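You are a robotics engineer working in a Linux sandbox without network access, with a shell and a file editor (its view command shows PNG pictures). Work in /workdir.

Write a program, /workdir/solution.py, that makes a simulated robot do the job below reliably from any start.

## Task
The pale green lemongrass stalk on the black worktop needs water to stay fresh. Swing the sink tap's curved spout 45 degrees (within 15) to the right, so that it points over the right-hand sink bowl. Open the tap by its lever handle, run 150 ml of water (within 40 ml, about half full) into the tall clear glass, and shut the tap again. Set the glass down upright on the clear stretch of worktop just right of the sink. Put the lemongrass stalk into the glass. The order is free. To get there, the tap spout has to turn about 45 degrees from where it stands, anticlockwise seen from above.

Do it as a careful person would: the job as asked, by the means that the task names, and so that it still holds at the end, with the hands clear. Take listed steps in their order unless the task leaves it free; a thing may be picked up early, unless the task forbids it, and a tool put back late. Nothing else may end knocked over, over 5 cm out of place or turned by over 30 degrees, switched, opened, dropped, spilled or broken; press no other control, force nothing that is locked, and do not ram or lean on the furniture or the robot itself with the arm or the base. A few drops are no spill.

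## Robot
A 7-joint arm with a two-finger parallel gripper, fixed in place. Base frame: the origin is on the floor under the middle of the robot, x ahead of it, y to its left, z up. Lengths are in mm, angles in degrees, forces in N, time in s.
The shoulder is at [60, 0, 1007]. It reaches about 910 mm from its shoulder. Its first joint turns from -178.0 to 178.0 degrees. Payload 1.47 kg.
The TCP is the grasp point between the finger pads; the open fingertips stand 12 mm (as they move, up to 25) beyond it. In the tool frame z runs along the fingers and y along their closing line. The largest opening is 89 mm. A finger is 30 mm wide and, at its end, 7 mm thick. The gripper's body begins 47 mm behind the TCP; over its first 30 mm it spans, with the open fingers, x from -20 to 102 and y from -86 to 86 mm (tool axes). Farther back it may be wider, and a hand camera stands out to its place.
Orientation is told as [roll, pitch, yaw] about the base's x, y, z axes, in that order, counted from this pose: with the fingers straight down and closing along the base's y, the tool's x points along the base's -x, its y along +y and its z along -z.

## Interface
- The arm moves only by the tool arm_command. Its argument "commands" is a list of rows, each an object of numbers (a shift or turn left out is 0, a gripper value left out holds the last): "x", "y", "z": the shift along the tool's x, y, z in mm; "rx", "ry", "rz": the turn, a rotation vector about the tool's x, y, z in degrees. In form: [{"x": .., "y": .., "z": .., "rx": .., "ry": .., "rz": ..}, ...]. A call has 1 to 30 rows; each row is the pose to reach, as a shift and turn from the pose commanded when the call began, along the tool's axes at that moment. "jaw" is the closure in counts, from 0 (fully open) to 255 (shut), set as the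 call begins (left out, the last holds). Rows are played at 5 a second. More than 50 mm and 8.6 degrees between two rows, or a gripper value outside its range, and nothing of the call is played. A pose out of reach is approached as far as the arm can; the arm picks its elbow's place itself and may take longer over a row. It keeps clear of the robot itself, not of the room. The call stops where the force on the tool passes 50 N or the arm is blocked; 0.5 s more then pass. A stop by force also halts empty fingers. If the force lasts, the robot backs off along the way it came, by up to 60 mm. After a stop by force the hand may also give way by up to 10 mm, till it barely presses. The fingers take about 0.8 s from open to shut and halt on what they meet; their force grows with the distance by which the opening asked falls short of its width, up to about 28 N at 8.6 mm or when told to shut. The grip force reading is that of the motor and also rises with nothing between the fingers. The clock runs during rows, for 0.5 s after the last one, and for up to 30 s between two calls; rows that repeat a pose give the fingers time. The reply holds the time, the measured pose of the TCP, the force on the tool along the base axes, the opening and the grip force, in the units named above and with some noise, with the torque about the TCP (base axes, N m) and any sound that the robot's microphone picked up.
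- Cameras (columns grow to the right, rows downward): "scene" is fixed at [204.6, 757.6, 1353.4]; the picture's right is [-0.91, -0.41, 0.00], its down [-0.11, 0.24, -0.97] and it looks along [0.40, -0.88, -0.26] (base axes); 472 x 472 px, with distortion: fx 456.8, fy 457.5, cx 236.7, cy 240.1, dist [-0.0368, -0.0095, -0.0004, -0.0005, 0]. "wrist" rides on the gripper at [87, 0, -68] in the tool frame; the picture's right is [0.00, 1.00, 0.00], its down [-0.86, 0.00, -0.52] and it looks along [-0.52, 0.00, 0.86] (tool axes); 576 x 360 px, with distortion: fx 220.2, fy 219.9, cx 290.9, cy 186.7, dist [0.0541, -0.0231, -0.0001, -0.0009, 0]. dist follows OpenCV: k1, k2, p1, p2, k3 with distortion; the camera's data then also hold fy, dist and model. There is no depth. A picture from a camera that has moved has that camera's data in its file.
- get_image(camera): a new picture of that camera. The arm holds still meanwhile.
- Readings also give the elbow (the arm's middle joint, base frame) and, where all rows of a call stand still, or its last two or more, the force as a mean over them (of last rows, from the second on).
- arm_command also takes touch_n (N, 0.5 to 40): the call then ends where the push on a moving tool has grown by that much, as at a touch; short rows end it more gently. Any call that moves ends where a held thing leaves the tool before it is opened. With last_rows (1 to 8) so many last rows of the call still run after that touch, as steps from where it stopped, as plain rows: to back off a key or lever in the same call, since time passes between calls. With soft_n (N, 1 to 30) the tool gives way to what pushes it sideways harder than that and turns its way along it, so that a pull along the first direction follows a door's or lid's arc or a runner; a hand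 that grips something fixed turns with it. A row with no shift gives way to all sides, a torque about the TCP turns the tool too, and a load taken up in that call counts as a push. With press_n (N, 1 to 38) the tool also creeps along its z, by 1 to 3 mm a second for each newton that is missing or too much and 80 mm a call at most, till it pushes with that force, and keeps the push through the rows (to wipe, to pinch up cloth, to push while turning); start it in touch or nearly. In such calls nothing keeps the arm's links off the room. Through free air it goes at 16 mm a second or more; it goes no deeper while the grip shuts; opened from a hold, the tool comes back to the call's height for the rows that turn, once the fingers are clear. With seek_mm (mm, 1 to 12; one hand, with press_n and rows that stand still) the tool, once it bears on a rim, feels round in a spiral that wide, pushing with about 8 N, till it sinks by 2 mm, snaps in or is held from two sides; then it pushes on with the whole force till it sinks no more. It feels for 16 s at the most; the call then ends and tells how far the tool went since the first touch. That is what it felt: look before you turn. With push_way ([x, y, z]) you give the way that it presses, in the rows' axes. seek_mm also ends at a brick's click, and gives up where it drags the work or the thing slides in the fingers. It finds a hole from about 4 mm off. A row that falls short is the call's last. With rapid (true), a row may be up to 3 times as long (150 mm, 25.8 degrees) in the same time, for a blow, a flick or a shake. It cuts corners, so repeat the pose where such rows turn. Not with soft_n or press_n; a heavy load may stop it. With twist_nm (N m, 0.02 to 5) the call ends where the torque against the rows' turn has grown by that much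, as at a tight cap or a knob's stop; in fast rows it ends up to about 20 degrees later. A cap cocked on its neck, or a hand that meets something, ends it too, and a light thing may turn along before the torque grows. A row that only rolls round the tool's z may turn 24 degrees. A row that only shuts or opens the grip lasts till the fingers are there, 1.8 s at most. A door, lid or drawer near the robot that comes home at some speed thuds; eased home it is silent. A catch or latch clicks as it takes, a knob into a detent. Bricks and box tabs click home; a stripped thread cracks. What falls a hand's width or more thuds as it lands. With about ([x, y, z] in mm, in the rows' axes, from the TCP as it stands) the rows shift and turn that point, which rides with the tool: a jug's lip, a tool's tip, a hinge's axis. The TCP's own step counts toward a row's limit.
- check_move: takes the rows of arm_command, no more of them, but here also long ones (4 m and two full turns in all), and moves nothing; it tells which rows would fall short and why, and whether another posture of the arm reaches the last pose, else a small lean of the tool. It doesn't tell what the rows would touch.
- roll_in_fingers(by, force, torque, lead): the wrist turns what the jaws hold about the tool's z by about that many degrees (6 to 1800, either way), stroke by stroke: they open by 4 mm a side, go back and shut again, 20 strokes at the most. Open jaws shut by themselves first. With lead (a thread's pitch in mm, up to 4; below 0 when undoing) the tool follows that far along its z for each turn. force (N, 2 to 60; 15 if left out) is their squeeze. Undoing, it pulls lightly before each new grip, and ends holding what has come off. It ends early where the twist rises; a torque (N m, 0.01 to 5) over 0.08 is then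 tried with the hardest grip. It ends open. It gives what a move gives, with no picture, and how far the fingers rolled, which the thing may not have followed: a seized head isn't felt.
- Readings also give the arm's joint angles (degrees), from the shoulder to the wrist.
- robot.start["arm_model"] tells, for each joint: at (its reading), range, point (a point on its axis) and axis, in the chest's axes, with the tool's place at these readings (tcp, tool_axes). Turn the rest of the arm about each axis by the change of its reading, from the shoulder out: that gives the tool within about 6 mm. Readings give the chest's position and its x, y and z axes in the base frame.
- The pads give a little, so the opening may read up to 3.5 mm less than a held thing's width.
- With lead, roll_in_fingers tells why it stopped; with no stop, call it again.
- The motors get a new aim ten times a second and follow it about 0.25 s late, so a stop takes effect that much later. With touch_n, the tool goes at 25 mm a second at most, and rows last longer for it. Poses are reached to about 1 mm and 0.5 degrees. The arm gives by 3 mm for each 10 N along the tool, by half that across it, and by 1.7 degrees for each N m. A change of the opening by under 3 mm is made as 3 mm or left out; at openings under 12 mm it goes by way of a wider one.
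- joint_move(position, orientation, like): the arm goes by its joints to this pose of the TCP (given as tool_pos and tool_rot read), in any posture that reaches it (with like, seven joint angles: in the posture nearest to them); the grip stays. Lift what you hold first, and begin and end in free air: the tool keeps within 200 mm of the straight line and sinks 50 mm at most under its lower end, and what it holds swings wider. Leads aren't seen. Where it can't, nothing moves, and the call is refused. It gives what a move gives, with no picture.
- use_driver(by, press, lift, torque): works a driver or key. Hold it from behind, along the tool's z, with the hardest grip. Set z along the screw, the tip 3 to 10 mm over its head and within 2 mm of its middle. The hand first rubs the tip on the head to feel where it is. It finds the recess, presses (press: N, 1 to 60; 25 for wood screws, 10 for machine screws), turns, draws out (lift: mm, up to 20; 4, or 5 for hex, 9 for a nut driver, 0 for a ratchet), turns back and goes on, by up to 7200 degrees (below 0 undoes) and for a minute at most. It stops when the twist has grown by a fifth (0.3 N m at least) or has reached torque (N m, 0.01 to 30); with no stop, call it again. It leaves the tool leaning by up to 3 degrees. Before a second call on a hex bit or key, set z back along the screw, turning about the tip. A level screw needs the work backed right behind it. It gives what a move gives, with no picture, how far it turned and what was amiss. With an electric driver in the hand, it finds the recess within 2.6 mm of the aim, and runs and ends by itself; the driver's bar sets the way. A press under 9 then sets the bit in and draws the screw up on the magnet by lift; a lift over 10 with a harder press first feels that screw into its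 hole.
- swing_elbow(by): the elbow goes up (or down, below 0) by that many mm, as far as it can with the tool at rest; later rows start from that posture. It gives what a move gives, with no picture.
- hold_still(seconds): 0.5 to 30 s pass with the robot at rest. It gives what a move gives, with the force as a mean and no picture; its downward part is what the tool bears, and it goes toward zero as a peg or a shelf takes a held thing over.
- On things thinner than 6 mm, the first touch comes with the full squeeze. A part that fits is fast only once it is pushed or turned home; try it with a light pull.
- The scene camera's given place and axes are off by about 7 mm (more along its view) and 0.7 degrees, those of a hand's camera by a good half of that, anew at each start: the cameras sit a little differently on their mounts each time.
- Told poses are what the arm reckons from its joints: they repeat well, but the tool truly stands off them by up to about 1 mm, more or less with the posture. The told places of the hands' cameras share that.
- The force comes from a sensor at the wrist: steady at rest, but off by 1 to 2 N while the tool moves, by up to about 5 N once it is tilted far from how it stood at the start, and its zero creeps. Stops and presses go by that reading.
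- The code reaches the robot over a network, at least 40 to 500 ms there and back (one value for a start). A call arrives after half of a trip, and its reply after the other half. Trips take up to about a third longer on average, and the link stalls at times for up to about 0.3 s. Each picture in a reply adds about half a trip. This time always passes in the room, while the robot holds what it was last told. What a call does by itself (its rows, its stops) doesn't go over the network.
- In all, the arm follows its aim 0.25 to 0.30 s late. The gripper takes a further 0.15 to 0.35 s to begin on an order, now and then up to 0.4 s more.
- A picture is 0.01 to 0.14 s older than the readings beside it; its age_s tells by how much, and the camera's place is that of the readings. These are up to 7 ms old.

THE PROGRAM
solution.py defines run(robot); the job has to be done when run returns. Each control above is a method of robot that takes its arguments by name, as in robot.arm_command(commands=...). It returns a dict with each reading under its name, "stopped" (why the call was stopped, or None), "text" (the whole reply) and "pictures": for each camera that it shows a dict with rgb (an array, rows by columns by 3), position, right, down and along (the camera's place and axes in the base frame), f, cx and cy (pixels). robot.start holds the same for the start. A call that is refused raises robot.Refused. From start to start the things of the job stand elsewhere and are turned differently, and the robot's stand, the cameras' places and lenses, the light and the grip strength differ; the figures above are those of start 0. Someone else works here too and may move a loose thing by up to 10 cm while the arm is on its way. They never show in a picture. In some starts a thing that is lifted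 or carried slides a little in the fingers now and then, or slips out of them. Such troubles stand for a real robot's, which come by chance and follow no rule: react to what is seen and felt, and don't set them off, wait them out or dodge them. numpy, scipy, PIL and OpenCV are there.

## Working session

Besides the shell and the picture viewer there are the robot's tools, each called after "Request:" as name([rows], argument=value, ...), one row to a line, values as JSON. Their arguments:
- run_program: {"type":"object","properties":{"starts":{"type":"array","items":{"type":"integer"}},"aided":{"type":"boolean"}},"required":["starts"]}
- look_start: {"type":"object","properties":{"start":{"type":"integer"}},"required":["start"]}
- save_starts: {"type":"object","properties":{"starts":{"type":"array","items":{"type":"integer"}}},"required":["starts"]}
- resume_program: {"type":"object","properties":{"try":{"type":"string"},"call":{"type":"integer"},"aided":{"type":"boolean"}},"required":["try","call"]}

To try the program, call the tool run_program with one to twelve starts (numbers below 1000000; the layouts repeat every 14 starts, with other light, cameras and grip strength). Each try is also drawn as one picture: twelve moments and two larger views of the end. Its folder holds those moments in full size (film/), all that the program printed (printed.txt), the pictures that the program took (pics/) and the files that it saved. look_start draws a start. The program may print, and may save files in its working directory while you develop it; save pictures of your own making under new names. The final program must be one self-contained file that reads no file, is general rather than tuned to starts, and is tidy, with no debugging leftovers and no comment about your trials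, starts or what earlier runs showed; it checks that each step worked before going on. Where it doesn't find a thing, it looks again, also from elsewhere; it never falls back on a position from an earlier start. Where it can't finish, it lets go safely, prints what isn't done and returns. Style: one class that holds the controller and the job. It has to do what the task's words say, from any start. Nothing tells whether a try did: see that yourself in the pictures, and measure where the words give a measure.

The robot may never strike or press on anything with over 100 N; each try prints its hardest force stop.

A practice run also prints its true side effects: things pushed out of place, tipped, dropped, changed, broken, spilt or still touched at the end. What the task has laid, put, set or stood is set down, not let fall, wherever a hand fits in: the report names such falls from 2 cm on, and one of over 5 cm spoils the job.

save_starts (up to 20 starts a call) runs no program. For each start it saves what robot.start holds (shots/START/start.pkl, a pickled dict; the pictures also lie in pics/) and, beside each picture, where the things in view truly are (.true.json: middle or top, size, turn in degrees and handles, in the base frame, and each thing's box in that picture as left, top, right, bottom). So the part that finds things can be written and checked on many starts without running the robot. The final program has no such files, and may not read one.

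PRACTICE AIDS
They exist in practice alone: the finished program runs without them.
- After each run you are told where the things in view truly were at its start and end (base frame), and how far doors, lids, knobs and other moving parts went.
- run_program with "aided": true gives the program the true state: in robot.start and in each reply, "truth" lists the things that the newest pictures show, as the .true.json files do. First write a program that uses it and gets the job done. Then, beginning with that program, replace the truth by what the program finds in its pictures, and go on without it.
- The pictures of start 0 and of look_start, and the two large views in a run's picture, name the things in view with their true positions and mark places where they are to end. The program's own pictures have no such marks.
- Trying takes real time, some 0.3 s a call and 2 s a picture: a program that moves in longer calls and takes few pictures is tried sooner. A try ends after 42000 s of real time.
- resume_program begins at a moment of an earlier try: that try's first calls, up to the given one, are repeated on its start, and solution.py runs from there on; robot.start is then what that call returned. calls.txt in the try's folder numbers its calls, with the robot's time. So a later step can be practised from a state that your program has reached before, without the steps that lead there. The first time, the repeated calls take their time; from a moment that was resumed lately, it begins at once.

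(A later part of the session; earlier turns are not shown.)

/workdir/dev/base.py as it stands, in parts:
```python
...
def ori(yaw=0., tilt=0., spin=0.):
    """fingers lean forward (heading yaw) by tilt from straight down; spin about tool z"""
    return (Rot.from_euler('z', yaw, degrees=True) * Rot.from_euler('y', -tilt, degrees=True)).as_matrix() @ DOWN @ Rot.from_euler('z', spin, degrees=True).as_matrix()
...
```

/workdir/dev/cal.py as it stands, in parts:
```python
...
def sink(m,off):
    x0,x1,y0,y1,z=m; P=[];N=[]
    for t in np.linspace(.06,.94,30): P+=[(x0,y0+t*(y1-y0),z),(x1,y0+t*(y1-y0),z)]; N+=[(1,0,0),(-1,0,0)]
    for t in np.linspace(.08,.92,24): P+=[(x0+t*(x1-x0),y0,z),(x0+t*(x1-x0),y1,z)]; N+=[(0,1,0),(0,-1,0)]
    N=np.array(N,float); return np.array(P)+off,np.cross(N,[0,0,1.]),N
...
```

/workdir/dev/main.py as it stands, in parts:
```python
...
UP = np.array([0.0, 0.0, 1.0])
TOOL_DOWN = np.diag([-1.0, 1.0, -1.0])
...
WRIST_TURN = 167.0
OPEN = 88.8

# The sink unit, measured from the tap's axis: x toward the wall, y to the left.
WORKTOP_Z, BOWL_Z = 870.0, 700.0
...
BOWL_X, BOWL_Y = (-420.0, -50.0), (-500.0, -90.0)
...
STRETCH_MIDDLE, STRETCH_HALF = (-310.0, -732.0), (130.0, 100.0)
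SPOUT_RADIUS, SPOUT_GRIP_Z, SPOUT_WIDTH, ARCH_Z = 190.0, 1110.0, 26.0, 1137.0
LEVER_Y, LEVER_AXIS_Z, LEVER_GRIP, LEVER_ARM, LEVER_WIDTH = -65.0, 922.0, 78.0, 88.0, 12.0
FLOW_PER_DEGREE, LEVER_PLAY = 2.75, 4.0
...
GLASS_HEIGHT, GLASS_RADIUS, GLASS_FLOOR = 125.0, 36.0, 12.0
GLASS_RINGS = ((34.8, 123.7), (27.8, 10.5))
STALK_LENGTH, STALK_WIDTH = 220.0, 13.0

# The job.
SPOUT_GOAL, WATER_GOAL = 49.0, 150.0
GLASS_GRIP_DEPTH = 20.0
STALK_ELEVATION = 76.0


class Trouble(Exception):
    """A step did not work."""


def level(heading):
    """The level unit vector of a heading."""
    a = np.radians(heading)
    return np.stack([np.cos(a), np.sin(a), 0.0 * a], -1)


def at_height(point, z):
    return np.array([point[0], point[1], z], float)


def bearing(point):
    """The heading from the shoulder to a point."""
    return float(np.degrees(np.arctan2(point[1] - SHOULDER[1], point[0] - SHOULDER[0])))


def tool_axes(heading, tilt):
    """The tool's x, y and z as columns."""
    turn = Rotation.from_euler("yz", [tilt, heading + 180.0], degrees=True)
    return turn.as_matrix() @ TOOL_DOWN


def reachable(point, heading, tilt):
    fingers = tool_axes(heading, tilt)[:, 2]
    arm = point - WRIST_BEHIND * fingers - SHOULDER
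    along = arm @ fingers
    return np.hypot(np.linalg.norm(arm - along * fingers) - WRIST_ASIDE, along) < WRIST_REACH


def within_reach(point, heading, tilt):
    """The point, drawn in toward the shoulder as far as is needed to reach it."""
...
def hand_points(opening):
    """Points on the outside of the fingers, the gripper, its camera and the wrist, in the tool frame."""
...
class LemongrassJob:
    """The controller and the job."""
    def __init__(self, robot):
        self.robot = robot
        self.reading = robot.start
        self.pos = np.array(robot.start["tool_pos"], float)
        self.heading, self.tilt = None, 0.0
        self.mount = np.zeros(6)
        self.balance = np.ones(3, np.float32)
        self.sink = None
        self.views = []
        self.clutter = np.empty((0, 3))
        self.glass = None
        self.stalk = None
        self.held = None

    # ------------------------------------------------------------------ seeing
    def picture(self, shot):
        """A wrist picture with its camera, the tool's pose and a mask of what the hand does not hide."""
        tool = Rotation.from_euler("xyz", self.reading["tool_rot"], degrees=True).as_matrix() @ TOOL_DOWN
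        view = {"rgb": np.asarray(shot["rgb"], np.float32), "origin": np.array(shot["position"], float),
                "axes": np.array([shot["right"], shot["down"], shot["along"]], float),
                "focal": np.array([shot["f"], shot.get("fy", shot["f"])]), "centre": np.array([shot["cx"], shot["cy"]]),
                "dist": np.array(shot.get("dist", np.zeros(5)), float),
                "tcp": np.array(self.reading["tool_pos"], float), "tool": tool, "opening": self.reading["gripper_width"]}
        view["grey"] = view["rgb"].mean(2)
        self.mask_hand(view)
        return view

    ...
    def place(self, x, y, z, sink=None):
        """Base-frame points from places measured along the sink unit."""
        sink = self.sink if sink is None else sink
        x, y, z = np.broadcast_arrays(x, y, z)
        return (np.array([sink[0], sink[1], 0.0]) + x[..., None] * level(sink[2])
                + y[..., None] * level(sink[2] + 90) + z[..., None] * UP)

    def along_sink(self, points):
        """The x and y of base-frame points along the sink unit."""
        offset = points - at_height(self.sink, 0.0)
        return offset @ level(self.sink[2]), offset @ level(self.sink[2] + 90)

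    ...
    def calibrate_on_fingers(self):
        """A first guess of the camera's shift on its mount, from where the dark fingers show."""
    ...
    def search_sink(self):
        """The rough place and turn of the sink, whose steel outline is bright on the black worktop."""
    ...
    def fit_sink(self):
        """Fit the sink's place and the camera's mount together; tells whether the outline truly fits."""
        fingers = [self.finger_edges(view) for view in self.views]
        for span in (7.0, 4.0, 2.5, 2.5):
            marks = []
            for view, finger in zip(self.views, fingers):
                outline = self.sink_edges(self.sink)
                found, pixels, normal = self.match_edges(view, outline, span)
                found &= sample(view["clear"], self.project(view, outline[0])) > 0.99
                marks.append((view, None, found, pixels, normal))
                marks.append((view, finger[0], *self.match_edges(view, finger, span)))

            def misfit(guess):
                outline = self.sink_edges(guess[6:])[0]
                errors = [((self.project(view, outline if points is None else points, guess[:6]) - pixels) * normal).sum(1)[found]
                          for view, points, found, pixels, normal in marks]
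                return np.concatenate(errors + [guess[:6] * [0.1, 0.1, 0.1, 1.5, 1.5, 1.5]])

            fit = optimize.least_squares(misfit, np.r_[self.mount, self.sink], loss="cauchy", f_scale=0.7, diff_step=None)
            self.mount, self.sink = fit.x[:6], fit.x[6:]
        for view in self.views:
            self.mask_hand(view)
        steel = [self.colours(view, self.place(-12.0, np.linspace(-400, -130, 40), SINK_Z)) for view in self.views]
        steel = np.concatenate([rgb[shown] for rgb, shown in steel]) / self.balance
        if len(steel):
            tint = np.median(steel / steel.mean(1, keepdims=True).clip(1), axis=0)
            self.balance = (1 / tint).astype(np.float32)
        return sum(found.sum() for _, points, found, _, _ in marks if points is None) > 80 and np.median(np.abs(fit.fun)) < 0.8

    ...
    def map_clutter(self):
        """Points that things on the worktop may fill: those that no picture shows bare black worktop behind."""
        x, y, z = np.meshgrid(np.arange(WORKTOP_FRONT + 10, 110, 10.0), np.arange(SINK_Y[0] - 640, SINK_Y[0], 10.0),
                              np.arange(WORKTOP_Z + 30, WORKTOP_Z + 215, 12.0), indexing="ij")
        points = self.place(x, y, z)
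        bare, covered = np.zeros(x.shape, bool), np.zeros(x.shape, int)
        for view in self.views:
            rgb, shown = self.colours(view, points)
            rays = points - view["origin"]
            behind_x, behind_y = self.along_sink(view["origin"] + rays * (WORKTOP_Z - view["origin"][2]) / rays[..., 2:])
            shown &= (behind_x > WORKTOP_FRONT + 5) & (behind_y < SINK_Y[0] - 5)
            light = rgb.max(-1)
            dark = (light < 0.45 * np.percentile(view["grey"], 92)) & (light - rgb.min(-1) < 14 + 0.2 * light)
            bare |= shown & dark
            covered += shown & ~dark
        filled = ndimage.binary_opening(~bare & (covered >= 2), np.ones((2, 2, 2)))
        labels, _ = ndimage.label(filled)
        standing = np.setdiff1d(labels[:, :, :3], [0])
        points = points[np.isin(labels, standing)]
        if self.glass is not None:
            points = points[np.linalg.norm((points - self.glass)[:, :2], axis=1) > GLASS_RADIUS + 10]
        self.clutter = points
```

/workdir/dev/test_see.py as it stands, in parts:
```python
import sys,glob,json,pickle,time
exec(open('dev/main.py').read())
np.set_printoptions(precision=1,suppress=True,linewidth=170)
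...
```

```bash
cd /workdir && cp dev/main.py dev/main_v0.py && python3 - <<'E'
s=open('dev/main.py').read()
s=s.replace('''# The job.
SPOUT_GOAL, WATER_GOAL = 49.0, 150.0
GLASS_GRIP_DEPTH = 20.0
STALK_ELEVATION = 76.0
''','''# The job.
SPOUT_GOAL, LEVER_GOAL, WATER_GOAL = 48.0, 14.0, 150.0
GLASS_GRIP = GLASS_HEIGHT - 20.0
STALK_ELEVATION = 76.0
TRAVEL_Z = 1120.0
BOWL_ENTRY, BOWL_HEADING = (-258.0, -284.0), 50.0
SINK_VIEWS = (((430.0, 60.0, 1200.0), 5.0, 42.0), ((380.0, -150.0, 1220.0), 0.0, 40.0), ((380.0, 250.0, 1220.0), 0.0, 40.0))
WORKTOP_VIEWS = ((-330.0, -600.0, -30.0), (-300.0, -800.0, -40.0), (-470.0, -770.0, -75.0), (-470.0, -640.0, -45.0))
''')
s=s.replace('''def tool_axes(heading, tilt):''','''def wrap(angle):
    return (angle + 180.0) % 360.0 - 180.0


def apart(a, b):
    """The level distance between points."""
    return np.linalg.norm((np.asarray(a) - b)[..., :2], axis=-1)


def tool_axes(heading, tilt):''')
s=s.replace('''        self.pos = np.array(robot.start["tool_pos"], float)
        self.heading, self.tilt = None, 0.0
''','''        self.pos, self.axes = self.measured()
        self.heading, self.tilt = bearing(self.pos) - robot.start["joint angles"][6], 0.0
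''')
s=s.replace('''        self.clutter = np.empty((0, 3))
        self.glass = None
        self.stalk = None
        self.held = None
''','''        self.clutter = None
        self.glass = None
        self.glass_tilt = None
        self.stalk = None
        self.held = None
        self.spout = 0.0
        self.empty_weight = None
        self.water = 0.0
        self.poured = 0.0
''')
s=s.replace('''        tool = Rotation.from_euler("xyz", self.reading["tool_rot"], degrees=True).as_matrix() @ TOOL_DOWN
''','''        tcp, tool = self.measured()
''').replace('''"tcp": np.array(self.reading["tool_pos"], float), "tool": tool''','''"tcp": tcp, "tool": tool''')
s=s.replace(''', diff_step=None)''',''')''')
s=s.replace('''        self.clutter = points''','''        self.clutter = cKDTree(np.vstack([points, self.place(*np.meshgrid([125.0], np.arange(-1200, 0, 10.0), np.arange(880, 1400, 10.0))).reshape(-1, 3)]))''')
s=s.rstrip('\n')+'''

    # ------------------------------------------------------------------ moving

    def measured(self):
        """The TCP and the tool's axes as last read."""
        turn = Rotation.from_euler("xyz", self.reading["tool_rot"], degrees=True)
        return np.array(self.reading["tool_pos"], float), turn.as_matrix() @ TOOL_DOWN

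    def play(self, poses, opening=None, touch=None, coupled=False):
        """Play (position, heading, tilt) poses as one call; tells whether a touch ended it."""
        rows = []
        for pos, heading, tilt in poses:
            turn = Rotation.from_matrix(self.axes.T @ tool_axes(heading, tilt)).as_rotvec(degrees=True)
            rows.append(dict(zip(("x", "y", "z", "rx", "ry", "rz"), np.r_[(pos - self.pos) @ self.axes, turn].tolist())))
        options = {} if touch is None else {"touch_n": touch}
        if opening is not None:
            options["jaw"] = round(min(255.0, (OPEN - opening) * JAW_COUNTS))
        self.reading = self.robot.arm_command(commands=rows, **options)
        stopped = self.reading["stopped"]
        self.track(poses, coupled and not stopped)
        if self.held and self.reading["gripper_width"] < self.held[1] - 2.5:
            name, self.held = self.held[0], None
            raise Trouble(f"{name} slipped out of the fingers")
        if stopped and not (touch and "as was asked" in stopped):
            raise Trouble(stopped)
        if not stopped and not coupled and np.linalg.norm(self.pos - poses[-1][0]) > 8:
            raise Trouble("a pose was out of reach")
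        return bool(stopped)

    def track(self, poses, coupled=False):
        """Take up the pose that the arm has come to; a hand coupled to something stiff keeps the one commanded."""
        pos, axes = self.measured()
        turns = [np.degrees(Rotation.from_matrix(axes.T @ tool_axes(*pose[1:])).magnitude()) for pose in poses]
        nearest = len(poses) - 1 if coupled else np.argmin(turns)
        self.heading, self.tilt = poses[nearest][1:]
        self.pos = poses[-1][0] if coupled else pos
        self.axes = tool_axes(self.heading, self.tilt) if coupled or turns[nearest] < 1.5 else axes

    def move(self, pos, heading=None, tilt=None, step=40.0, opening=None, touch=None):
        """Go straight to a pose, easing in and out, by step mm a row; tells whether a touch ended it."""
        goal = np.r_[pos, self.heading if heading is None else heading, self.tilt if tilt is None else tilt]
        start = np.r_[self.pos, self.heading, self.tilt]
        way = goal - start
        count = int(max(np.linalg.norm(way[:3]) / step, np.linalg.norm(way[3:]) / min(7.0, step / 5)))
        count += 1 if touch else 3
        pace = np.ones(count) if touch else np.minimum(np.minimum(np.arange(1, count + 1), np.arange(count, 0, -1)), 3)
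        poses = [(p[:3], p[3], p[4]) for p in start + np.outer(np.cumsum(pace) / pace.sum(), way)]
        return any(self.play(poses[first:first + 24], opening, touch) for first in range(0, count, 24))

    def travel(self, pos, heading, tilt, opening=None):
        """Go to a pose over the top of what stands on the worktop."""
        if apart(pos, self.pos) > 25 or abs(heading - self.heading) > 20:
            if self.pos[2] < TRAVEL_Z - 10:
                self.move(within_reach(at_height(self.pos, TRAVEL_Z), self.heading, self.tilt))
            self.move(within_reach(at_height(pos, max(pos[2], TRAVEL_Z)), heading, tilt), heading, tilt, opening=opening)
            self.raise_elbow()
        if np.linalg.norm(pos - self.pos) > 1:
            self.move(pos, heading, tilt, opening=opening)

    def raise_elbow(self):
        """Keep the arm upright, and so clear of the worktop."""
        if abs(self.reading["joint angles"][2]) > 12:
            self.reading = self.robot.swing_elbow(by=150)

    def jump(self, pos, heading, tilt):
        """Go to a pose in free air by the joints, into an upright posture."""
        turn = Rotation.from_matrix(tool_axes(heading, tilt) @ TOOL_DOWN).as_euler("xyz", degrees=True)
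        like = [bearing(pos), -30.0, 0.0, 120.0, 0.0, 90.0 - tilt, bearing(pos) - heading]
        try:
            self.reading = self.robot.joint_move(position=list(map(float, pos)), orientation=turn.tolist(), like=like)
        except self.robot.Refused:
            self.move(pos, heading, tilt)
        self.track([(pos, heading, tilt)])

    def set_jaws(self, opening, coupled=False):
        """Drive the fingers to an opening; gives the width that they come to."""
        self.play([(self.pos, self.heading, self.tilt)] * 4, opening, coupled=coupled)
        return self.reading["gripper_width"]

    def grip(self, name, width, opening=0.0):
        """Close on a thing and make sure that it is there."""
        found = self.set_jaws(opening, coupled=True)
        if not width - 5.5 < found < width + 3 or found < opening + 1.5:
            raise Trouble(f"{name} is not between the fingers")
        return name, found

    def release(self, opening):
        self.held = None
        self.set_jaws(opening)

    def weigh(self):
        """The weight on the hand; the reading settles anew at each stop, so it is the mean of several."""
        middle, readings = self.pos, []
        for shift in (4.0, -4.0) * 4:
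            self.play([(middle + shift * UP, self.heading, self.tilt)] * 4)
            readings.append(-self.reading["mean force"][2])
        return float(np.mean(readings))

    # ------------------------------------------------------------------ planning

    def room(self, points, glass=None):
        """How far the nearest of the points is from the clutter, and from a glass."""
        gap = self.clutter.query(points.reshape(-1, 3), distance_upper_bound=100)[0].min()
        return min(gap, 100.0 if glass is None else self.room_by_glass(points, glass))

    @staticmethod
    def room_by_glass(points, glass):
        beside, above = apart(points, glass) - GLASS_RADIUS, points[..., 2] - glass[2] - GLASS_HEIGHT
        return np.hypot(beside.clip(0), above.clip(0)).min()

    @staticmethod
    def hand_at(pos, heading, tilt, opening):
        return pos + hand_points(opening) @ tool_axes(heading, tilt).T

    def plan_glass_grip(self, foot, tilts):
        """The heading and tilt that hold a glass at a place on the worktop with most room to spare."""
        grip, options = foot + GLASS_GRIP * UP, []
        for turn, tilt in itertools.product(np.arange(-60.0, 61.0, 15.0), tilts):
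            heading = bearing(foot) + turn
            if reachable(grip + 70 * UP, heading, tilt):
                gap = self.room(self.hand_at(grip, heading, tilt, OPEN))
                options.append((min(gap, 35.0) - 0.1 * abs(turn) - 0.3 * (tilt - tilts[0]), heading, tilt))
        return max(options, default=None)

    def stalk_grips(self):
        """The ways to grip the lying stalk, best first; the end that is to go into the glass lies behind the hand."""
        options = []
        for (low, high), merit in ((self.stalk, 0.0), (self.stalk[::-1], -22.0)):
            way = (high - low) / STALK_LENGTH
            for length, tilt in itertools.product((152.0, 140.0, 170.0, 190.0), (0.0, -12.0, -25.0, 12.0)):
                spot = low + length * way
                turn = wrap(np.degrees(np.arctan2(way[1], way[0])) - bearing(spot))
                heading = bearing(spot) + np.clip(turn, -WRIST_TURN, WRIST_TURN)
                pos = spot - STALK_DEPTH * tool_axes(heading, tilt)[:, 2] + 15 * abs(np.sin(np.radians(tilt))) * UP
                if reachable(pos + 20 * UP, heading, tilt):
                    hand = self.hand_at(pos, heading, tilt, STALK_OPENING)
                    options.append({"pos": pos, "heading": heading, "tilt": tilt, "length": length, "hand": hand,
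                                    "gap": self.room(hand), "merit": merit - 0.1 * abs(length - 152) - 0.4 * abs(tilt)})
        return options

    def plan_stalk_grip(self, grips, glass):
        """The best of the grips with the glass standing at a place, and its score."""
        gaps = [min(grip["gap"], self.room_by_glass(grip["hand"], glass)) for grip in grips]
        scores = [min(gap, 30.0) + grip["merit"] - 100 * (gap < 6) for gap, grip in zip(gaps, grips)]
        return (grips[int(np.argmax(scores))], max(scores)) if grips else (None, 0.0)

    def plan_stand(self):
        """A place for the glass on the clear stretch that leaves room to pick the stalk up."""
        grips, options = self.stalk_grips(), []
        stalk = np.linspace(*self.stalk, 23)
        for dx, dy in itertools.product(*(np.linspace(-half, half, 9) for half in STRETCH_HALF)):
            foot = self.place(STRETCH_MIDDLE[0] + dx, STRETCH_MIDDLE[1] + dy, WORKTOP_Z)
            gap = min(apart(stalk, foot).min(), self.room(foot + np.outer([40, 80, 120], UP))) - GLASS_RADIUS
            hold = self.plan_glass_grip(foot, [self.glass_tilt]) if gap > 20 else None
            if hold:
                score = hold[0] + self.plan_stalk_grip(grips, foot)[1] + 0.5 * min(gap, 50.0) - 0.06 * np.hypot(dx, dy)
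                options.append((score, hold[1], foot))
        if not options:
            raise Trouble("there is no room for the glass on the worktop")
        return max(options, key=lambda option: option[0])[1:]

    def carrying_height(self, foot, heading):
        """The lowest height of the hand at which the glass clears everything between a place and the bowl."""
        for lift in (45.0, 90.0, 140.0):
            z = WORKTOP_Z + GLASS_GRIP + lift
            way = np.linspace(np.r_[at_height(foot, z), heading], np.r_[self.place(*BOWL_ENTRY, z), self.sink[2] + BOWL_HEADING], 25)
            hands = np.array([self.hand_at(pose[:3], pose[3], self.glass_tilt, 2 * GLASS_RADIUS) for pose in way])
            if min(self.room(hands), self.room(way[:, :3] - GLASS_GRIP * UP) - GLASS_RADIUS) > 15:
                return z
        return WORKTOP_Z + GLASS_GRIP + 190.0

    # ------------------------------------------------------------------ finding

    def worktop_views(self, count=None):
        """Pictures of the worktop beside the sink, from one place after another."""
        for x, y, heading in WORKTOP_VIEWS[:count]:
            heading += self.sink[2]
            self.travel(within_reach(self.place(x, y, 1200.0), heading, 38.0), heading, 38.0, OPEN)
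            yield self.look()

    def survey(self):
        """Find the sink, calibrate the camera on it, and map the worktop."""
        self.views = self.views or [self.picture(self.robot.start["pictures"]["wrist"])]
        for pos, heading, tilt in SINK_VIEWS:
            self.jump(np.array(pos), heading, tilt)
            self.views.append(self.look())
            self.calibrate_on_fingers()
            self.sink = self.search_sink()
            if self.sink is not None and self.fit_sink():
                break
        else:
            self.sink = None
            raise Trouble("the sink was not found")
        views = list(self.worktop_views(3))
        self.views += views
        self.fit_sink()
        self.glass = self.find_glass(views, self.place(*STRETCH_MIDDLE, WORKTOP_Z), 360)
        self.map_clutter()

    def locate_glass(self):
        for view in self.worktop_views():
            self.glass = self.find_glass([view], self.place(*STRETCH_MIDDLE, WORKTOP_Z), 360)
            if self.glass is not None:
                return
        raise Trouble("the glass was not found")

    def locate_stalk(self):
        for view in self.worktop_views():
            self.stalk = self.find_stalk(view, self.place(*STRETCH_MIDDLE, WORKTOP_Z), 400)
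            if self.stalk is not None:
                return
        raise Trouble("the lemongrass was not found")

    # ------------------------------------------------------------------ the tap

    def outlet(self, angle, z):
        """The point at a height on the line of the spout's outlet."""
        return self.place(*(-SPOUT_RADIUS * level(angle)[:2]), z)

    def swing_spout(self):
        """Lead the spout round between the fingers, and feel that it is there at the start and the end."""
        def pose(angle):
            return self.outlet(angle, SPOUT_GRIP_Z), self.sink[2] + 15.0 + 0.3 * angle, 65.0

        pos, heading, tilt = pose(self.spout)
        self.travel(pos - 100 * tool_axes(heading, tilt)[:, 2], heading, tilt, OPEN)
        self.move(pos - 45 * self.axes[:, 2])
        if self.move(pos, step=5.0, touch=8.0):
            raise Trouble("the hand met something on its way to the spout")
        self.grip("the spout", SPOUT_WIDTH, SPOUT_WIDTH - 6)
        self.set_jaws(SPOUT_WIDTH + 8)
        self.play([pose(angle) for angle in np.linspace(self.spout, SPOUT_GOAL, 21)[1:]])
        self.spout = SPOUT_GOAL
        self.grip("the spout", SPOUT_WIDTH, SPOUT_WIDTH - 6)
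        self.release(OPEN)
        self.move(self.pos - 110 * self.axes[:, 2])

    def run_water(self, amount):
        """Pull the lever, wait for an amount of water by the flow at its angle, and push it shut."""
        heading, tilt = self.sink[2], 75.0
        rod = self.place(0.0, LEVER_Y, LEVER_AXIS_Z + LEVER_GRIP)
        self.move(self.place(-330.0, -130.0, 1040.0), heading + 15, tilt - 15)
        self.move(rod - 250 * level(heading) + 30 * UP, heading, tilt, opening=40.0)
        self.raise_elbow()
        self.move(rod - 45 * level(heading))
        if self.move(rod, step=5.0, touch=8.0):
            raise Trouble("the hand met something on its way to the lever")
        self.grip("the lever", LEVER_WIDTH)
        rest, shut = self.pos, self.measured()[0]

        def pull(*angles):
            """Command the hand round the lever's arc; gives the angle that the lever has come to."""
            arc = [np.sin(a) * -level(heading) + (np.cos(a) - 1) * UP for a in np.radians(angles)]
            self.play([(rest + LEVER_GRIP * shift, heading, tilt) for shift in arc], coupled=True)
            return np.degrees(np.arcsin((shut - self.measured()[0]) @ level(heading) / LEVER_ARM))

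        asked, angle, run = LEVER_GOAL + 6.0, 0.0, 0.0
        try:
            angle = pull(asked / 2, asked)
            flow = FLOW_PER_DEGREE * max(angle - LEVER_PLAY, 0.0)
            run = 0.35 * flow
            while True:
                clock = self.reading["t"]
                if angle < LEVER_GOAL - 3:
                    if asked > LEVER_GOAL + 18:
                        raise Trouble("the lever does not open")
                    asked += min(LEVER_GOAL - angle, 6.0)
                angle = pull(asked, asked)
                lag = self.reading["t"] - clock - 0.9
                new_flow = FLOW_PER_DEGREE * max(angle - LEVER_PLAY, 0.0)
                run, flow = run + flow * (lag + 0.4) + new_flow * 0.5, new_flow
                if flow and (amount - run) / flow < 4.0:
                    break
            wait = max(round(((amount - run) / flow - lag - 0.55) / 0.2), 0)
            self.poured += run + flow * (lag + 0.55 + 0.2 * wait)
            angle = pull(*[asked] * wait, asked / 2, 0.7 * (angle - asked))
        finally:
            push = 0.7 * (LEVER_GOAL - asked)
            while angle > 0.4 and push > 0.7 * (LEVER_GOAL - asked) - 5:
                push -= 1.0
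                angle = pull(push)
            self.lever_open = angle > 1.5
            self.release(40.0)
            self.move(rod - 250 * level(heading) + 30 * UP)
            self.move(self.place(-330.0, -130.0, 1040.0), heading + 15, tilt - 15)
        if self.lever_open:
            raise Trouble("the tap does not shut")

    # ------------------------------------------------------------------ the glass

    def in_bowl(self):
        return self.pos[2] < WORKTOP_Z + GLASS_GRIP + 20 and self.along_sink(self.pos)[1] > BOWL_Y[0]

    def enter_bowl(self, z):
        """Go down into the bowl short of the spout, and on to under the outlet."""
        step = 25.0 if self.held else 40.0
        self.move(self.place(*BOWL_ENTRY, max(self.pos[2], 1020.0)), self.sink[2] + BOWL_HEADING, self.glass_tilt, step)
        self.raise_elbow()
        self.move(self.place(*BOWL_ENTRY, 890.0), step=step, opening=None if self.held else OPEN)
        self.move(self.outlet(self.spout, z), step=step)

    def leave_bowl(self, z):
        step = 25.0 if self.held else 40.0
        self.move(self.place(*BOWL_ENTRY, 890.0), step=step)
        self.move(self.place(*BOWL_ENTRY, z), step=step)

    def look_at_glass(self):
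        """Look at the glass from above it; gives how far it is from where it was thought to be."""
        known, self.glass = self.glass, self.find_glass([self.look()], self.glass, 120)
        if self.glass is None:
            raise Trouble("the glass is not where it was")
        return apart(known, self.glass)

    def grip_glass(self):
        """From above the glass, go down round its rim and grip it."""
        grip = self.glass + GLASS_GRIP * UP
        self.move(grip + 45 * UP)
        if self.move(grip, step=4.0, touch=4.0):
            self.move(grip + 70 * UP)
            raise Trouble("the fingers met the glass's rim")
        self.held = self.grip("the glass", 2 * GLASS_RADIUS - 1)

    def stand_glass(self, foot):
        """From above a place, lower the glass till it stands, let go, and see that it is there."""
        grip = foot + GLASS_GRIP * UP
        self.move(grip + 25 * UP, step=15.0)
        if not self.move(grip - 15 * UP, step=2.0, touch=2.5):
            raise Trouble("the glass found nothing to stand on")
        self.release(OPEN)
        self.move(grip + 70 * UP, step=20.0)
        self.glass = foot
        self.look_at_glass()

    def take_glass_from_worktop(self):
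        if self.glass is None:
            self.locate_glass()
        for _ in range(4):
            hold = self.plan_glass_grip(self.glass, [self.glass_tilt] if self.water else [30.0, 40.0, 50.0])
            if hold is None:
                raise Trouble("the glass is out of reach")
            _, heading, self.glass_tilt = hold
            self.travel(self.glass + (GLASS_GRIP + 70) * UP, heading, self.glass_tilt, OPEN)
            if self.look_at_glass() < 10:
                return self.grip_glass()
        raise Trouble("the glass does not stay put")

    def put_glass_under_spout(self):
        self.take_glass_from_worktop()
        self.move(within_reach(at_height(self.pos, self.carrying_height(self.glass, self.heading)), self.heading, self.tilt), step=20.0)
        self.enter_bowl(BOWL_Z + GLASS_GRIP + 40)
        self.empty_weight = self.weigh()
        self.stand_glass(self.outlet(self.spout, BOWL_Z))

    def fill_glass(self):
        """Run water into the glass and weigh it, till it holds enough; ends with the glass in the hand."""
        for _ in range(3):
            if apart(self.glass, self.outlet(self.spout, BOWL_Z)) > 12:
                raise Trouble("the glass is not under the outlet")
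            self.leave_bowl(1040.0)
            share = np.clip(self.water / self.poured, 0.5, 1.5) if self.poured else 1.0
            self.run_water((WATER_GOAL - self.water) / share)
            self.enter_bowl(BOWL_Z + GLASS_GRIP + 70)
            self.look_at_glass()
            self.grip_glass()
            self.move(self.outlet(self.spout, BOWL_Z + GLASS_GRIP + 40), step=15.0)
            self.water = (self.weigh() - self.empty_weight) / WATER_WEIGHT
            if self.water > WATER_GOAL - 25:
                return
            self.stand_glass(self.outlet(self.spout, BOWL_Z))
        raise Trouble("the glass does not fill")

    def set_glass_on_worktop(self):
        heading, foot = self.plan_stand()
        z = self.carrying_height(foot, heading)
        self.leave_bowl(z)
        self.move(at_height(foot, z), heading, step=25.0)
        self.stand_glass(foot)

    # ------------------------------------------------------------------ the stalk

    def take_stalk(self):
        """Pick the stalk up; gives the grip that holds it."""
        if self.stalk is None:
            self.locate_stalk()
        for attempt in range(5):
            grip, score = self.plan_stalk_grip(self.stalk_grips(), self.glass)
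            if grip is None or score < -60:
                raise Trouble("the lemongrass lies where the hand cannot get at it")
            pos, heading, tilt = grip["pos"], grip["heading"], grip["tilt"]
            if attempt and apart(pos, self.pos) < 25 and abs(heading - self.heading) < 10:
                break
            self.travel(within_reach(pos + 90 * UP, heading, tilt), heading, tilt, 60.0)
            self.stalk = self.find_stalk(self.look(), self.stalk.mean(0), 240)
            if self.stalk is None:
                raise Trouble("the lemongrass is not where it was")
        else:
            raise Trouble("the lemongrass does not stay put")
        self.move(pos + 20 * UP, heading, tilt, opening=STALK_OPENING)
        touched = self.move(pos - 8 * UP, step=1.5, touch=2.0)
        if touched and self.pos[2] > pos[2] + 3:
            raise Trouble("the fingers came down on something")
        height = self.pos[2] + 2.5 if touched else pos[2]
        self.move(at_height(pos, height + 4))
        self.move(at_height(pos, height))
        self.held = self.grip("the lemongrass", STALK_WIDTH, 8.0)
        self.stalk = None
        self.move(within_reach(at_height(pos, 1100.0), heading, tilt), step=25.0)
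        return grip

    def stand_stalk_in_glass(self):
        grip = self.take_stalk()
        tilt = STALK_ELEVATION + grip["tilt"]
        lean = np.radians(90.0 - STALK_ELEVATION)

        def way_in(heading):
            """The hand's place with the stalk's end on the glass's floor, and the way up along the stalk."""
            axes = tool_axes(heading, tilt)
            upward = np.sin(lean) * level(heading) + np.cos(lean) * UP
            tip = self.glass + GLASS_FLOOR * UP - 14 * level(heading)
            return tip + grip["length"] * upward - STALK_DEPTH * axes[:, 2], upward

        def merit(turn):
            heading = bearing(self.glass) + turn
            return min(self.room(self.hand_at(way_in(heading)[0], heading, tilt, 50.0)), 35.0) - 0.1 * abs(turn)

        heading = bearing(self.glass) + max(np.arange(-30.0, 31.0, 15.0), key=merit)
        end, upward = way_in(heading)
        stands = [end + 160 * upward - 150 * level(heading) + side * level(heading + 90) for side in (-75, 75)]
        self.move(min(stands, key=lambda pos: apart(pos, self.place(*STRETCH_MIDDLE, 0.0))), heading, tilt, step=30.0)
        self.raise_elbow()
        self.look_at_glass()
        end, upward = way_in(heading)
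        self.move(end + 160 * upward, step=25.0)
        self.move(end + 135 * upward, step=25.0)
        if self.move(end + 20 * upward, step=5.0, touch=2.5):
            raise Trouble("the lemongrass met the glass")
        self.move(end - 12 * upward, step=1.5, touch=1.5)
        self.depth = (self.pos - end) @ upward
        self.release(50.0)
        self.move(self.pos - 90 * self.axes[:, 2], step=20.0)

    # ------------------------------------------------------------------ the job

    def run(self):
        self.survey()
        self.stalk = next((ends for view in self.views[::-1] if (ends := self.find_stalk(view, self.place(*STRETCH_MIDDLE, WORKTOP_Z), 400)) is not None), None)
        if self.stalk is None:
            self.locate_stalk()
        self.swing_spout()
        self.put_glass_under_spout()
        self.fill_glass()
        self.set_glass_on_worktop()
        self.stand_stalk_in_glass()
        for view in self.worktop_views(2):
            pass


def run(robot):
    LemongrassJob(robot).run()
'''
s=s.replace('OPEN = 88.8\n','OPEN, JAW_COUNTS = 88.8, 2.85\n').replace('STALK_LENGTH, STALK_WIDTH = 220.0, 13.0\n','STALK_LENGTH, STALK_WIDTH = 220.0, 13.0\nSTALK_OPENING, STALK_DEPTH = 36.0, 21.0\nWATER_WEIGHT = 0.00981\n')
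open('dev/main.py','w').write(s)
E
cat > dev/wrap.py <<'E'


# ---- development wrapper
np.set_printoptions(precision=1, suppress=True, linewidth=200)
class Dev(LemongrassJob):
    def log(self, *a):
        with open("log.txt", "a") as f: print(f"[{self.reading['t']:.1f}]", *a, file=f)
    def truth(self, r):
        self.T = getattr(self, "T", {})
        new = {t["name"]: t for t in r.get("truth", [])}
        for n, t in new.items():
            key = (t.get("now"), ) if "now" in t else (t.get("centre"), t.get("yaw"), t.get("tilt"))
            if n != "worktop beside the sink" and self.T.get(n, (None, None))[1] != key: self.log("   TRUE", n, *key)
            self.T[n] = (t, key)
    def look(self):
        r = self.robot.get_image(camera="wrist"); self.truth(r)
        return self.picture(r["pictures"]["wrist"])
    def play(self, poses, opening=None, touch=None, coupled=False):
        try: return super().play(poses, opening, touch, coupled)
        finally:
            r = self.reading; import sys
            f = sys._getframe(1); names = []
            while f and len(names) < 1:
                if f.f_code.co_name not in ("move", "<genexpr>", "travel", "set_jaws", "wrapped"): names.append(f"{f.f_code.co_name}:{f.f_lineno}")
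                f = f.f_back
            extra = [l[:110] for l in r["text"].split("\n") if l.split(":")[0] not in ("t","tool_pos","tool_rot","contact_force","ft_torque","gripper_width","grasp_force","joint angles","elbow","chest position","chest axes","mean force","joints allow a turn about the tool's z of")]
            if not names[0].startswith("weigh") or extra:
                self.log(names[0], len(poses), np.array(r["tool_pos"]), f"h{self.heading:.0f} t{self.tilt:.0f}", "e%.1f" % np.linalg.norm(r["tool_pos"] - poses[-1][0]), "F", r["contact_force"], "w", r["gripper_width"], r["grasp_force"], "j", np.round(r["joint angles"]).astype(int), extra or "")
    def raise_elbow(self):
        a = self.reading; super().raise_elbow()
        if a is not self.reading: self.log("elbow", a["joint angles"], "->", self.reading["joint angles"], a["tool_pos"], self.reading["tool_pos"])
    def weigh(self):
        w = super().weigh(); self.log("WEIGH %.2f" % w); return w
    def find_glass(self, views, near, spread):
        g = super().find_glass(views, near, spread); self.log("GLASS", g, "%.2f" % self.score); return g
    def find_stalk(self, view, near, spread):
        e = super().find_stalk(view, near, spread)
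        self.log("STALK", None if e is None else (e.mean(0), round(float(np.degrees(np.arctan2(*(e[1] - e[0])[1::-1])))), self.taper, self.length)); return e
    def run_water(self, amount):
        super().run_water(amount); self.log("POURED", amount, self.poured)
def run(robot):
    job = Dev(robot); job.truth(robot.start)
    try: job.run()
    except Exception as e:
        import traceback; job.log(traceback.format_exc()); print("FAILED", repr(e))
    print("sink", job.sink, "water %.0f poured %.0f empty %s depth %s" % (job.water, job.poured, job.empty_weight, getattr(job, "depth", None)), "t", job.reading["t"])
E
cat > dev/mk.sh <<'E'
cd /workdir && cat dev/main.py dev/wrap.py > solution.py && python3 -c "import solution"
E
sh dev/mk.sh && python3 - <<'E'
exec(open('/workdir/dev/base.py').read())
import solution as S
print(np.abs(S.tool_axes(30,40)-ori(30,40,180)).max())
E
grep -n "touch\|bottom" runs/009_start0/printed.txt runs/010_start0/printed.txt | cut -c1-330
```

```text
1.6653345369377348e-16
runs/009_start0/printed.txt:14:touch 365.6 [343.3, -350.4, 894.9] [-0.4, 0.1, 0.5] 36.7 0.1 [-44.6, 1.6, -6.4, 127.6, 0.0, 50.8, -130.1] ['stopped in row 9: the force on the tool changed by as much as was asked; the commanded pos']
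runs/010_start0/printed.txt:9:bottom 390.3 [503.5, -471.7, 1036.9] [0.9, -0.2, 1.4] 12.9 9.5 [-66.5, 19.4, 23.7, 129.3, 7.0, -44.0, -11.7] ['stopped in row 9: the force on the tool changed by as much as was asked; the commanded pos']
```

```bash
cd /workdir && grep -rh "the commanded pos" runs/*/printed.txt | cut -c1-700 | head -3; sed -i 's/extra = \[l\[:110\]/extra = [l[:200]/' dev/wrap.py && sh dev/mk.sh
```

```text
STOP t: 13.0 | tool_pos: [448.2, -346.4, 952.5] | tool_rot: [-46.0, 19.2, -55.2] | contact_force: [-0.8, -0.3, 1.0] | ft_torque: [0.04, -0.21, 0.01] | gripper_width: 88.7 | grasp_force: 0.1 | joint angles: [2.7, 104.9, -133.7, 66.8, 65.9, 127.5, 143.3] | elbow: [354.0, -23.9, 967.1] | joints allow a turn about the tool's z of: [30.0, -360.0] | the upper arm leant on something, up to 59 N  | stopped: stopped in row 4: the arm was blocked (upper arm on something outside); the commanded pose is now the measured one
f t: 13.0 | tool_pos: [448.2, -346.4, 952.5] | tool_rot: [-46.0, 19.2, -55.2] | contact_force: [-0.8, -0.3, 1.0] | ft_torque: [0.04, -0.21, 0.01] | gripper_width: 88.7 | grasp_force: 0.1 | joint angles: [2.7, 104.9, -133.7, 66.8, 65.9, 127.5, 143.3] | elbow: [354.0, -23.9, 967.1] | joints allow a turn about the tool's z of: [30.0, -360.0] | the upper arm leant on something, up to 59 N  | stopped: stopped in row 4: the arm was blocked (upper arm on something outside); the commanded pose is now the measured one
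STOP t: 51.1 | tool_pos: [682.4, 108.4, 809.3] | tool_rot: [0.0, 25.2, -135.1] | contact_force: [0.3, 0.0, -2.2] | ft_torque: [0.02, 0.02, 0.01] | gripper_width: 69.7 | grasp_force: 27.6 | joint angles: [-10.2, 33.6, 19.4, 108.1, 15.6, 21.1, -54.3] | elbow: [262.9, -19.0, 1224.1] | joints allow a turn about the tool's z of: [260.0, -170.0]  | stopped: stopped in row 17: the force on the tool changed by as much as was asked; the commanded pose now lies on the row's line, as far along as the tool got
```

Request:
run_program(starts=[0], aided=true)

```text
start 0: the program ran to its end; ended at 50 s after 25 calls; force stops 0; side effects: none; picture: runs/012_start0/film.png
truly, at the start (base frame, mm): tap spout middle [732.0, 262.0, 1142.0], turned to 0.0 degrees (shut 0.0, open 60.0); tall glass middle [577.0, -453.0, 933.0], turned 16.0 degrees; worktop beside the sink top [500.0, -470.0, 870.0], turned -90.0 degrees; lemongrass stalk middle [335.0, -392.0, 877.0], turned 79.0 degrees
truly, at the end (base frame, mm): tap spout middle [757.0, 205.0, 1142.0], turned to 47.5 degrees (shut 0.0, open 60.0); tall glass middle [577.0, -453.0, 933.0], turned 16.0 degrees; worktop beside the sink top [500.0, -470.0, 870.0], turned -90.0 degrees; lemongrass stalk middle [335.0, -392.0, 877.0], turned 79.0 degrees; soap dispenser pump middle [753.0, -401.0, 1028.0], slid to -0.0 (shut 0.0, open 13.0); soap dispenser middle [750.0, -410.0, 938.0], turned -110.0 degrees; round board middle [885.0, -470.0, 1004.0], turned -90.0 degrees; plug middle [804.0, -200.0, 886.0], turned -90.0 degrees; hanging cloth middle [910.0, -233.0, 1343.0], its own corners [[911.0, -198.0, 1256.0], [902.0, -249.0, 1251.0], [927.0, -265.0, 1294.0], [920.0, -213.0, 1288.0]],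 11% lying open
truly, parts that move: tap spout turns from 0 (shut) to 60 (open) degrees: 0 at the start, -0.3 to 47.5 on the way, 47.5 at the end; soap dispenser pump slides from 0 (shut) to 13 (open) mm: -0 at the start, -0 to -0 on the way, -0 at the end; tap lever turns from 0 (shut) to 40 (open) degrees: 0 at the start, 0 to 0 on the way, 0 at the end
FAILED Trouble('a pose was out of reach')
sink [810.2 262.9  -0. ] water 0 poured 0 empty None depth None t 50.0
```

```bash
cd /workdir && ls runs/012_start0; cut -c1-260 runs/012_start0/log.txt
```

```text
calls.txt
film
film.png
log.txt
pics
printed.txt
solution.py
[0.0]    TRUE tap spout 0.0
[0.0]    TRUE tall glass [577.0, -453.0, 933.0] 16.0 0
[0.0]    TRUE lemongrass stalk [335.0, -392.0, 877.0] 79.0 0
[8.4] worktop_views:624 13 [ 480.8 -338.4 1200.2] h-30 t38 e1.0 F [0.9, -0.4, 0.0] w 88.7 0.0 j [ -5 -16 -31 109  -5  47  -5] 
[9.3] elbow [-4.8, -16.3, -30.9, 109.0, -4.9, 47.3, -5.4] -> [-4.8, -16.4, -30.8, 109.1, -5.0, 47.2, -5.4] [480.8, -338.4, 1200.2] [480.9, -338.1, 1200.1]
[10.5] worktop_views:624 3 [ 481.7 -336.9 1199.2] h-30 t38 e1.2 F [0.6, -0.2, -0.1] w 88.7 0.0 j [ -5 -16 -31 109  -5  47  -5] 
[10.5]    TRUE soap dispenser pump -0.0
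[10.5]    TRUE soap dispenser [750.0, -410.0, 938.0] -110.0 0
[12.9] worktop_views:624 8 [ 511.2 -537.6 1200.2] h-39 t38 e0.6 F [0.0, -0.2, 0.0] w 88.7 0.1 j [-24  25 -41  67  32  59 -26] 
[14.0] elbow [-23.8, 25.1, -41.3, 66.6, 31.5, 58.8, -25.5] -> [-33.4, 22.3, -26.3, 67.3, 22.6, 56.5, -21.6] [511.2, -537.6, 1200.2] [511.2, -537.3, 1200.2]
[14.0]    TRUE red colander [500.0, -780.0, 943.0] -90.0 0
[14.0]    TRUE pink basin [500.0, -780.0, 926.0] -90.0 0
[14.0]    TRUE utensil holder [780.0, -710.0, 970.0] -90.0 0
[14.0]    TRUE round board [885.0, -470.0, 1004.0] -90.0 67
[16.4] worktop_views:624 8 [ 342.2 -505.4 1199.6] h-75 t38 e2.6 F [0.3, -0.1, 0.3] w 88.7 0.1 j [-22  -7 -33 100 -20  50  28] 
[17.3] elbow [-21.9, -6.7, -33.0, 100.3, -20.4, 50.3, 27.8] -> [-21.9, -6.6, -33.0, 100.2, -20.4, 50.4, 27.7] [342.2, -505.4, 1199.6] [342.1, -505.9, 1200.0]
[18.5] worktop_views:624 3 [ 341.8 -508.6 1200. ] h-75 t38 e0.7 F [0.0, -0.1, 0.1] w 88.7 0.0 j [-22  -6 -33 100 -20  50  27] 
[18.5] GLASS [ 577.1 -452.9  870. ] 0.96
[18.5] STALK (array([ 334.5, -392.1,  876.5]), 80, np.float64(3.5), 223)
[24.8] swing_spout:672 22 [ 540.2  237.7 1153.2] h15 t65 e7.9 F [1.8, 0.3, 0.1] w 88.7 0.1 j [ -7 -24  27 139 -33  -2  44] 
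[26.1] elbow [-7.0, -24.2, 27.4, 138.7, -32.9, -1.9, 44.3] -> [6.6, -21.3, 13.2, 134.9, -59.6, 2.5, 65.8] [540.2, 237.7, 1153.2] [540.1, 237.4, 1152.8]
[27.3] swing_spout:672 3 [ 532.3  240.2 1152.3] h15 t65 e0.7 F [1.7, 0.1, -0.2] w 88.7 0.0 j [  7 -22  14 136 -59   3  66] 
[28.7] swing_spout:673 4 [ 580.9  251.  1129.3] h15 t65 e1.5 F [1.3, -0.2, -0.1] w 88.7 0.1 j [ -6 -11  24 125 -80   1  86] 
[31.4] swing_spout:674 10 [ 619.9  263.2 1109.6] h15 t65 e0.5 F [1.2, 0.2, 0.2] w 88.7 0.1 j [ -7  -1  27 116 -94   5  97] 
[34.0] grip:528 4 [ 619.9  263.  1109.5] h15 t65 e0.2 F [1.2, -0.1, 0.2] w 22.4 16.7 j [ -7  -1  27 117 -94   5  97] 
[35.8] swing_spout:677 4 [ 619.9  263.  1109.5] h15 t65 e0.2 F [1.1, 0.1, 0.0] w 34.3 0.0 j [ -7  -1  27 117 -94   5  97] 
[40.4] swing_spout:678 20 [ 681.7  121.6 1109.6] h29 t65 e1.3 F [1.3, 1.2, -0.1] w 34.3 0.9 j [ -54   27   70   91 -175  -18  147] 
[42.7] grip:528 4 [ 681.8  121.7 1109.6] h29 t65 e0.1 F [1.8, 1.5, 0.4] w 22.4 16.8 j [ -54   27   70   91 -175  -18  146] 
[44.9] release:535 4 [ 681.5  121.8 1109.4] h29 t65 e0.3 F [1.5, 0.1, -0.2] w 88.7 0.0 j [ -54   27   70   91 -175  -18  146] 
[46.5] swing_spout:682 5 [ 593.9   74.  1155.8] h29 t65 e0.1 F [1.4, 0.4, -0.2] w 88.7 0.0 j [ -99   22  104  105 -156  -25  129] 
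[50.0] take_glass_from_worktop:788 16 [ 581.5 -344.5 1127.4] h-26 t38 e108.7 F [0.6, -0.1, 0.5] w 88.7 0.1 j [ -35   47   -6   21 -169  -76  170] ['out of reach, approached as far as the arm can: row 13 (row 13: the arm is stretched; short by 34.0 mm and 5.0 d
[50.0] Traceback (most recent call last):
  File "solution.py", line 948, in run
    try: job.run()
         ~~~~~~~^^
  File "solution.py", line 896, in run
    self.put_glass_under_spout()
    ~~~~~~~~~~~~~~~~~~~~~~~~~~^^
  File "solution.py", line 794, in put_glass_under_spout
    self.take_glass_from_worktop()
    ~~~~~~~~~~~~~~~~~~~~~~~~~~~~^^
  File "solution.py", line 788, in take_glass_from_worktop
    self.travel(self.glass + (GLASS_GRIP + 70) * UP, heading, self.glass_tilt, OPEN)
    ~~~~~~~~~~~^^^^^^^^^^^^^^^^^^^^^^^^^^^^^^^^^^^^^^^^^^^^^^^^^^^^^^^^^^^^^^^^^^^^^
  File "solution.py", line 501, in travel
    self.move(within_reach(at_height(pos, max(pos[2], TRAVEL_Z)), heading, tilt), heading, tilt, opening=opening)
    ~~~~~~~~~^^^^^^^^^^^^^^^^^^^^^^^^^^^^^^^^^^^^^^^^^^^^^^^^^^^^^^^^^^^^^^^^^^^^^^^^^^^^^^^^^^^^^^^^^^^^^^^^^^^^
  File "solution.py", line 494, in move
    return any(self.play(poses[first:first + 24], opening, touch) for first in range(0, count, 24))
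  File "solution.py", line 494, in <genexpr>
    return any(self.play(poses[first:first + 24], opening, touch) for first in range(0, count, 24))
               ~~~~~~~~~^^^^^^^^^^^^^^^^^^^^^^^^^^^^^^^^^^^^^^^^^
  File "solution.py", line 924, in play
    try: return super().play(poses, opening, touch, coupled)
                ~~~~~~~~~~~~^^^^^^^^^^^^^^^^^^^^^^^^^^^^^^^^
  File "solution.py", line 473, in play
    raise Trouble("a pose was out of reach")
<run_path>.Trouble: a pose was out of reach
```

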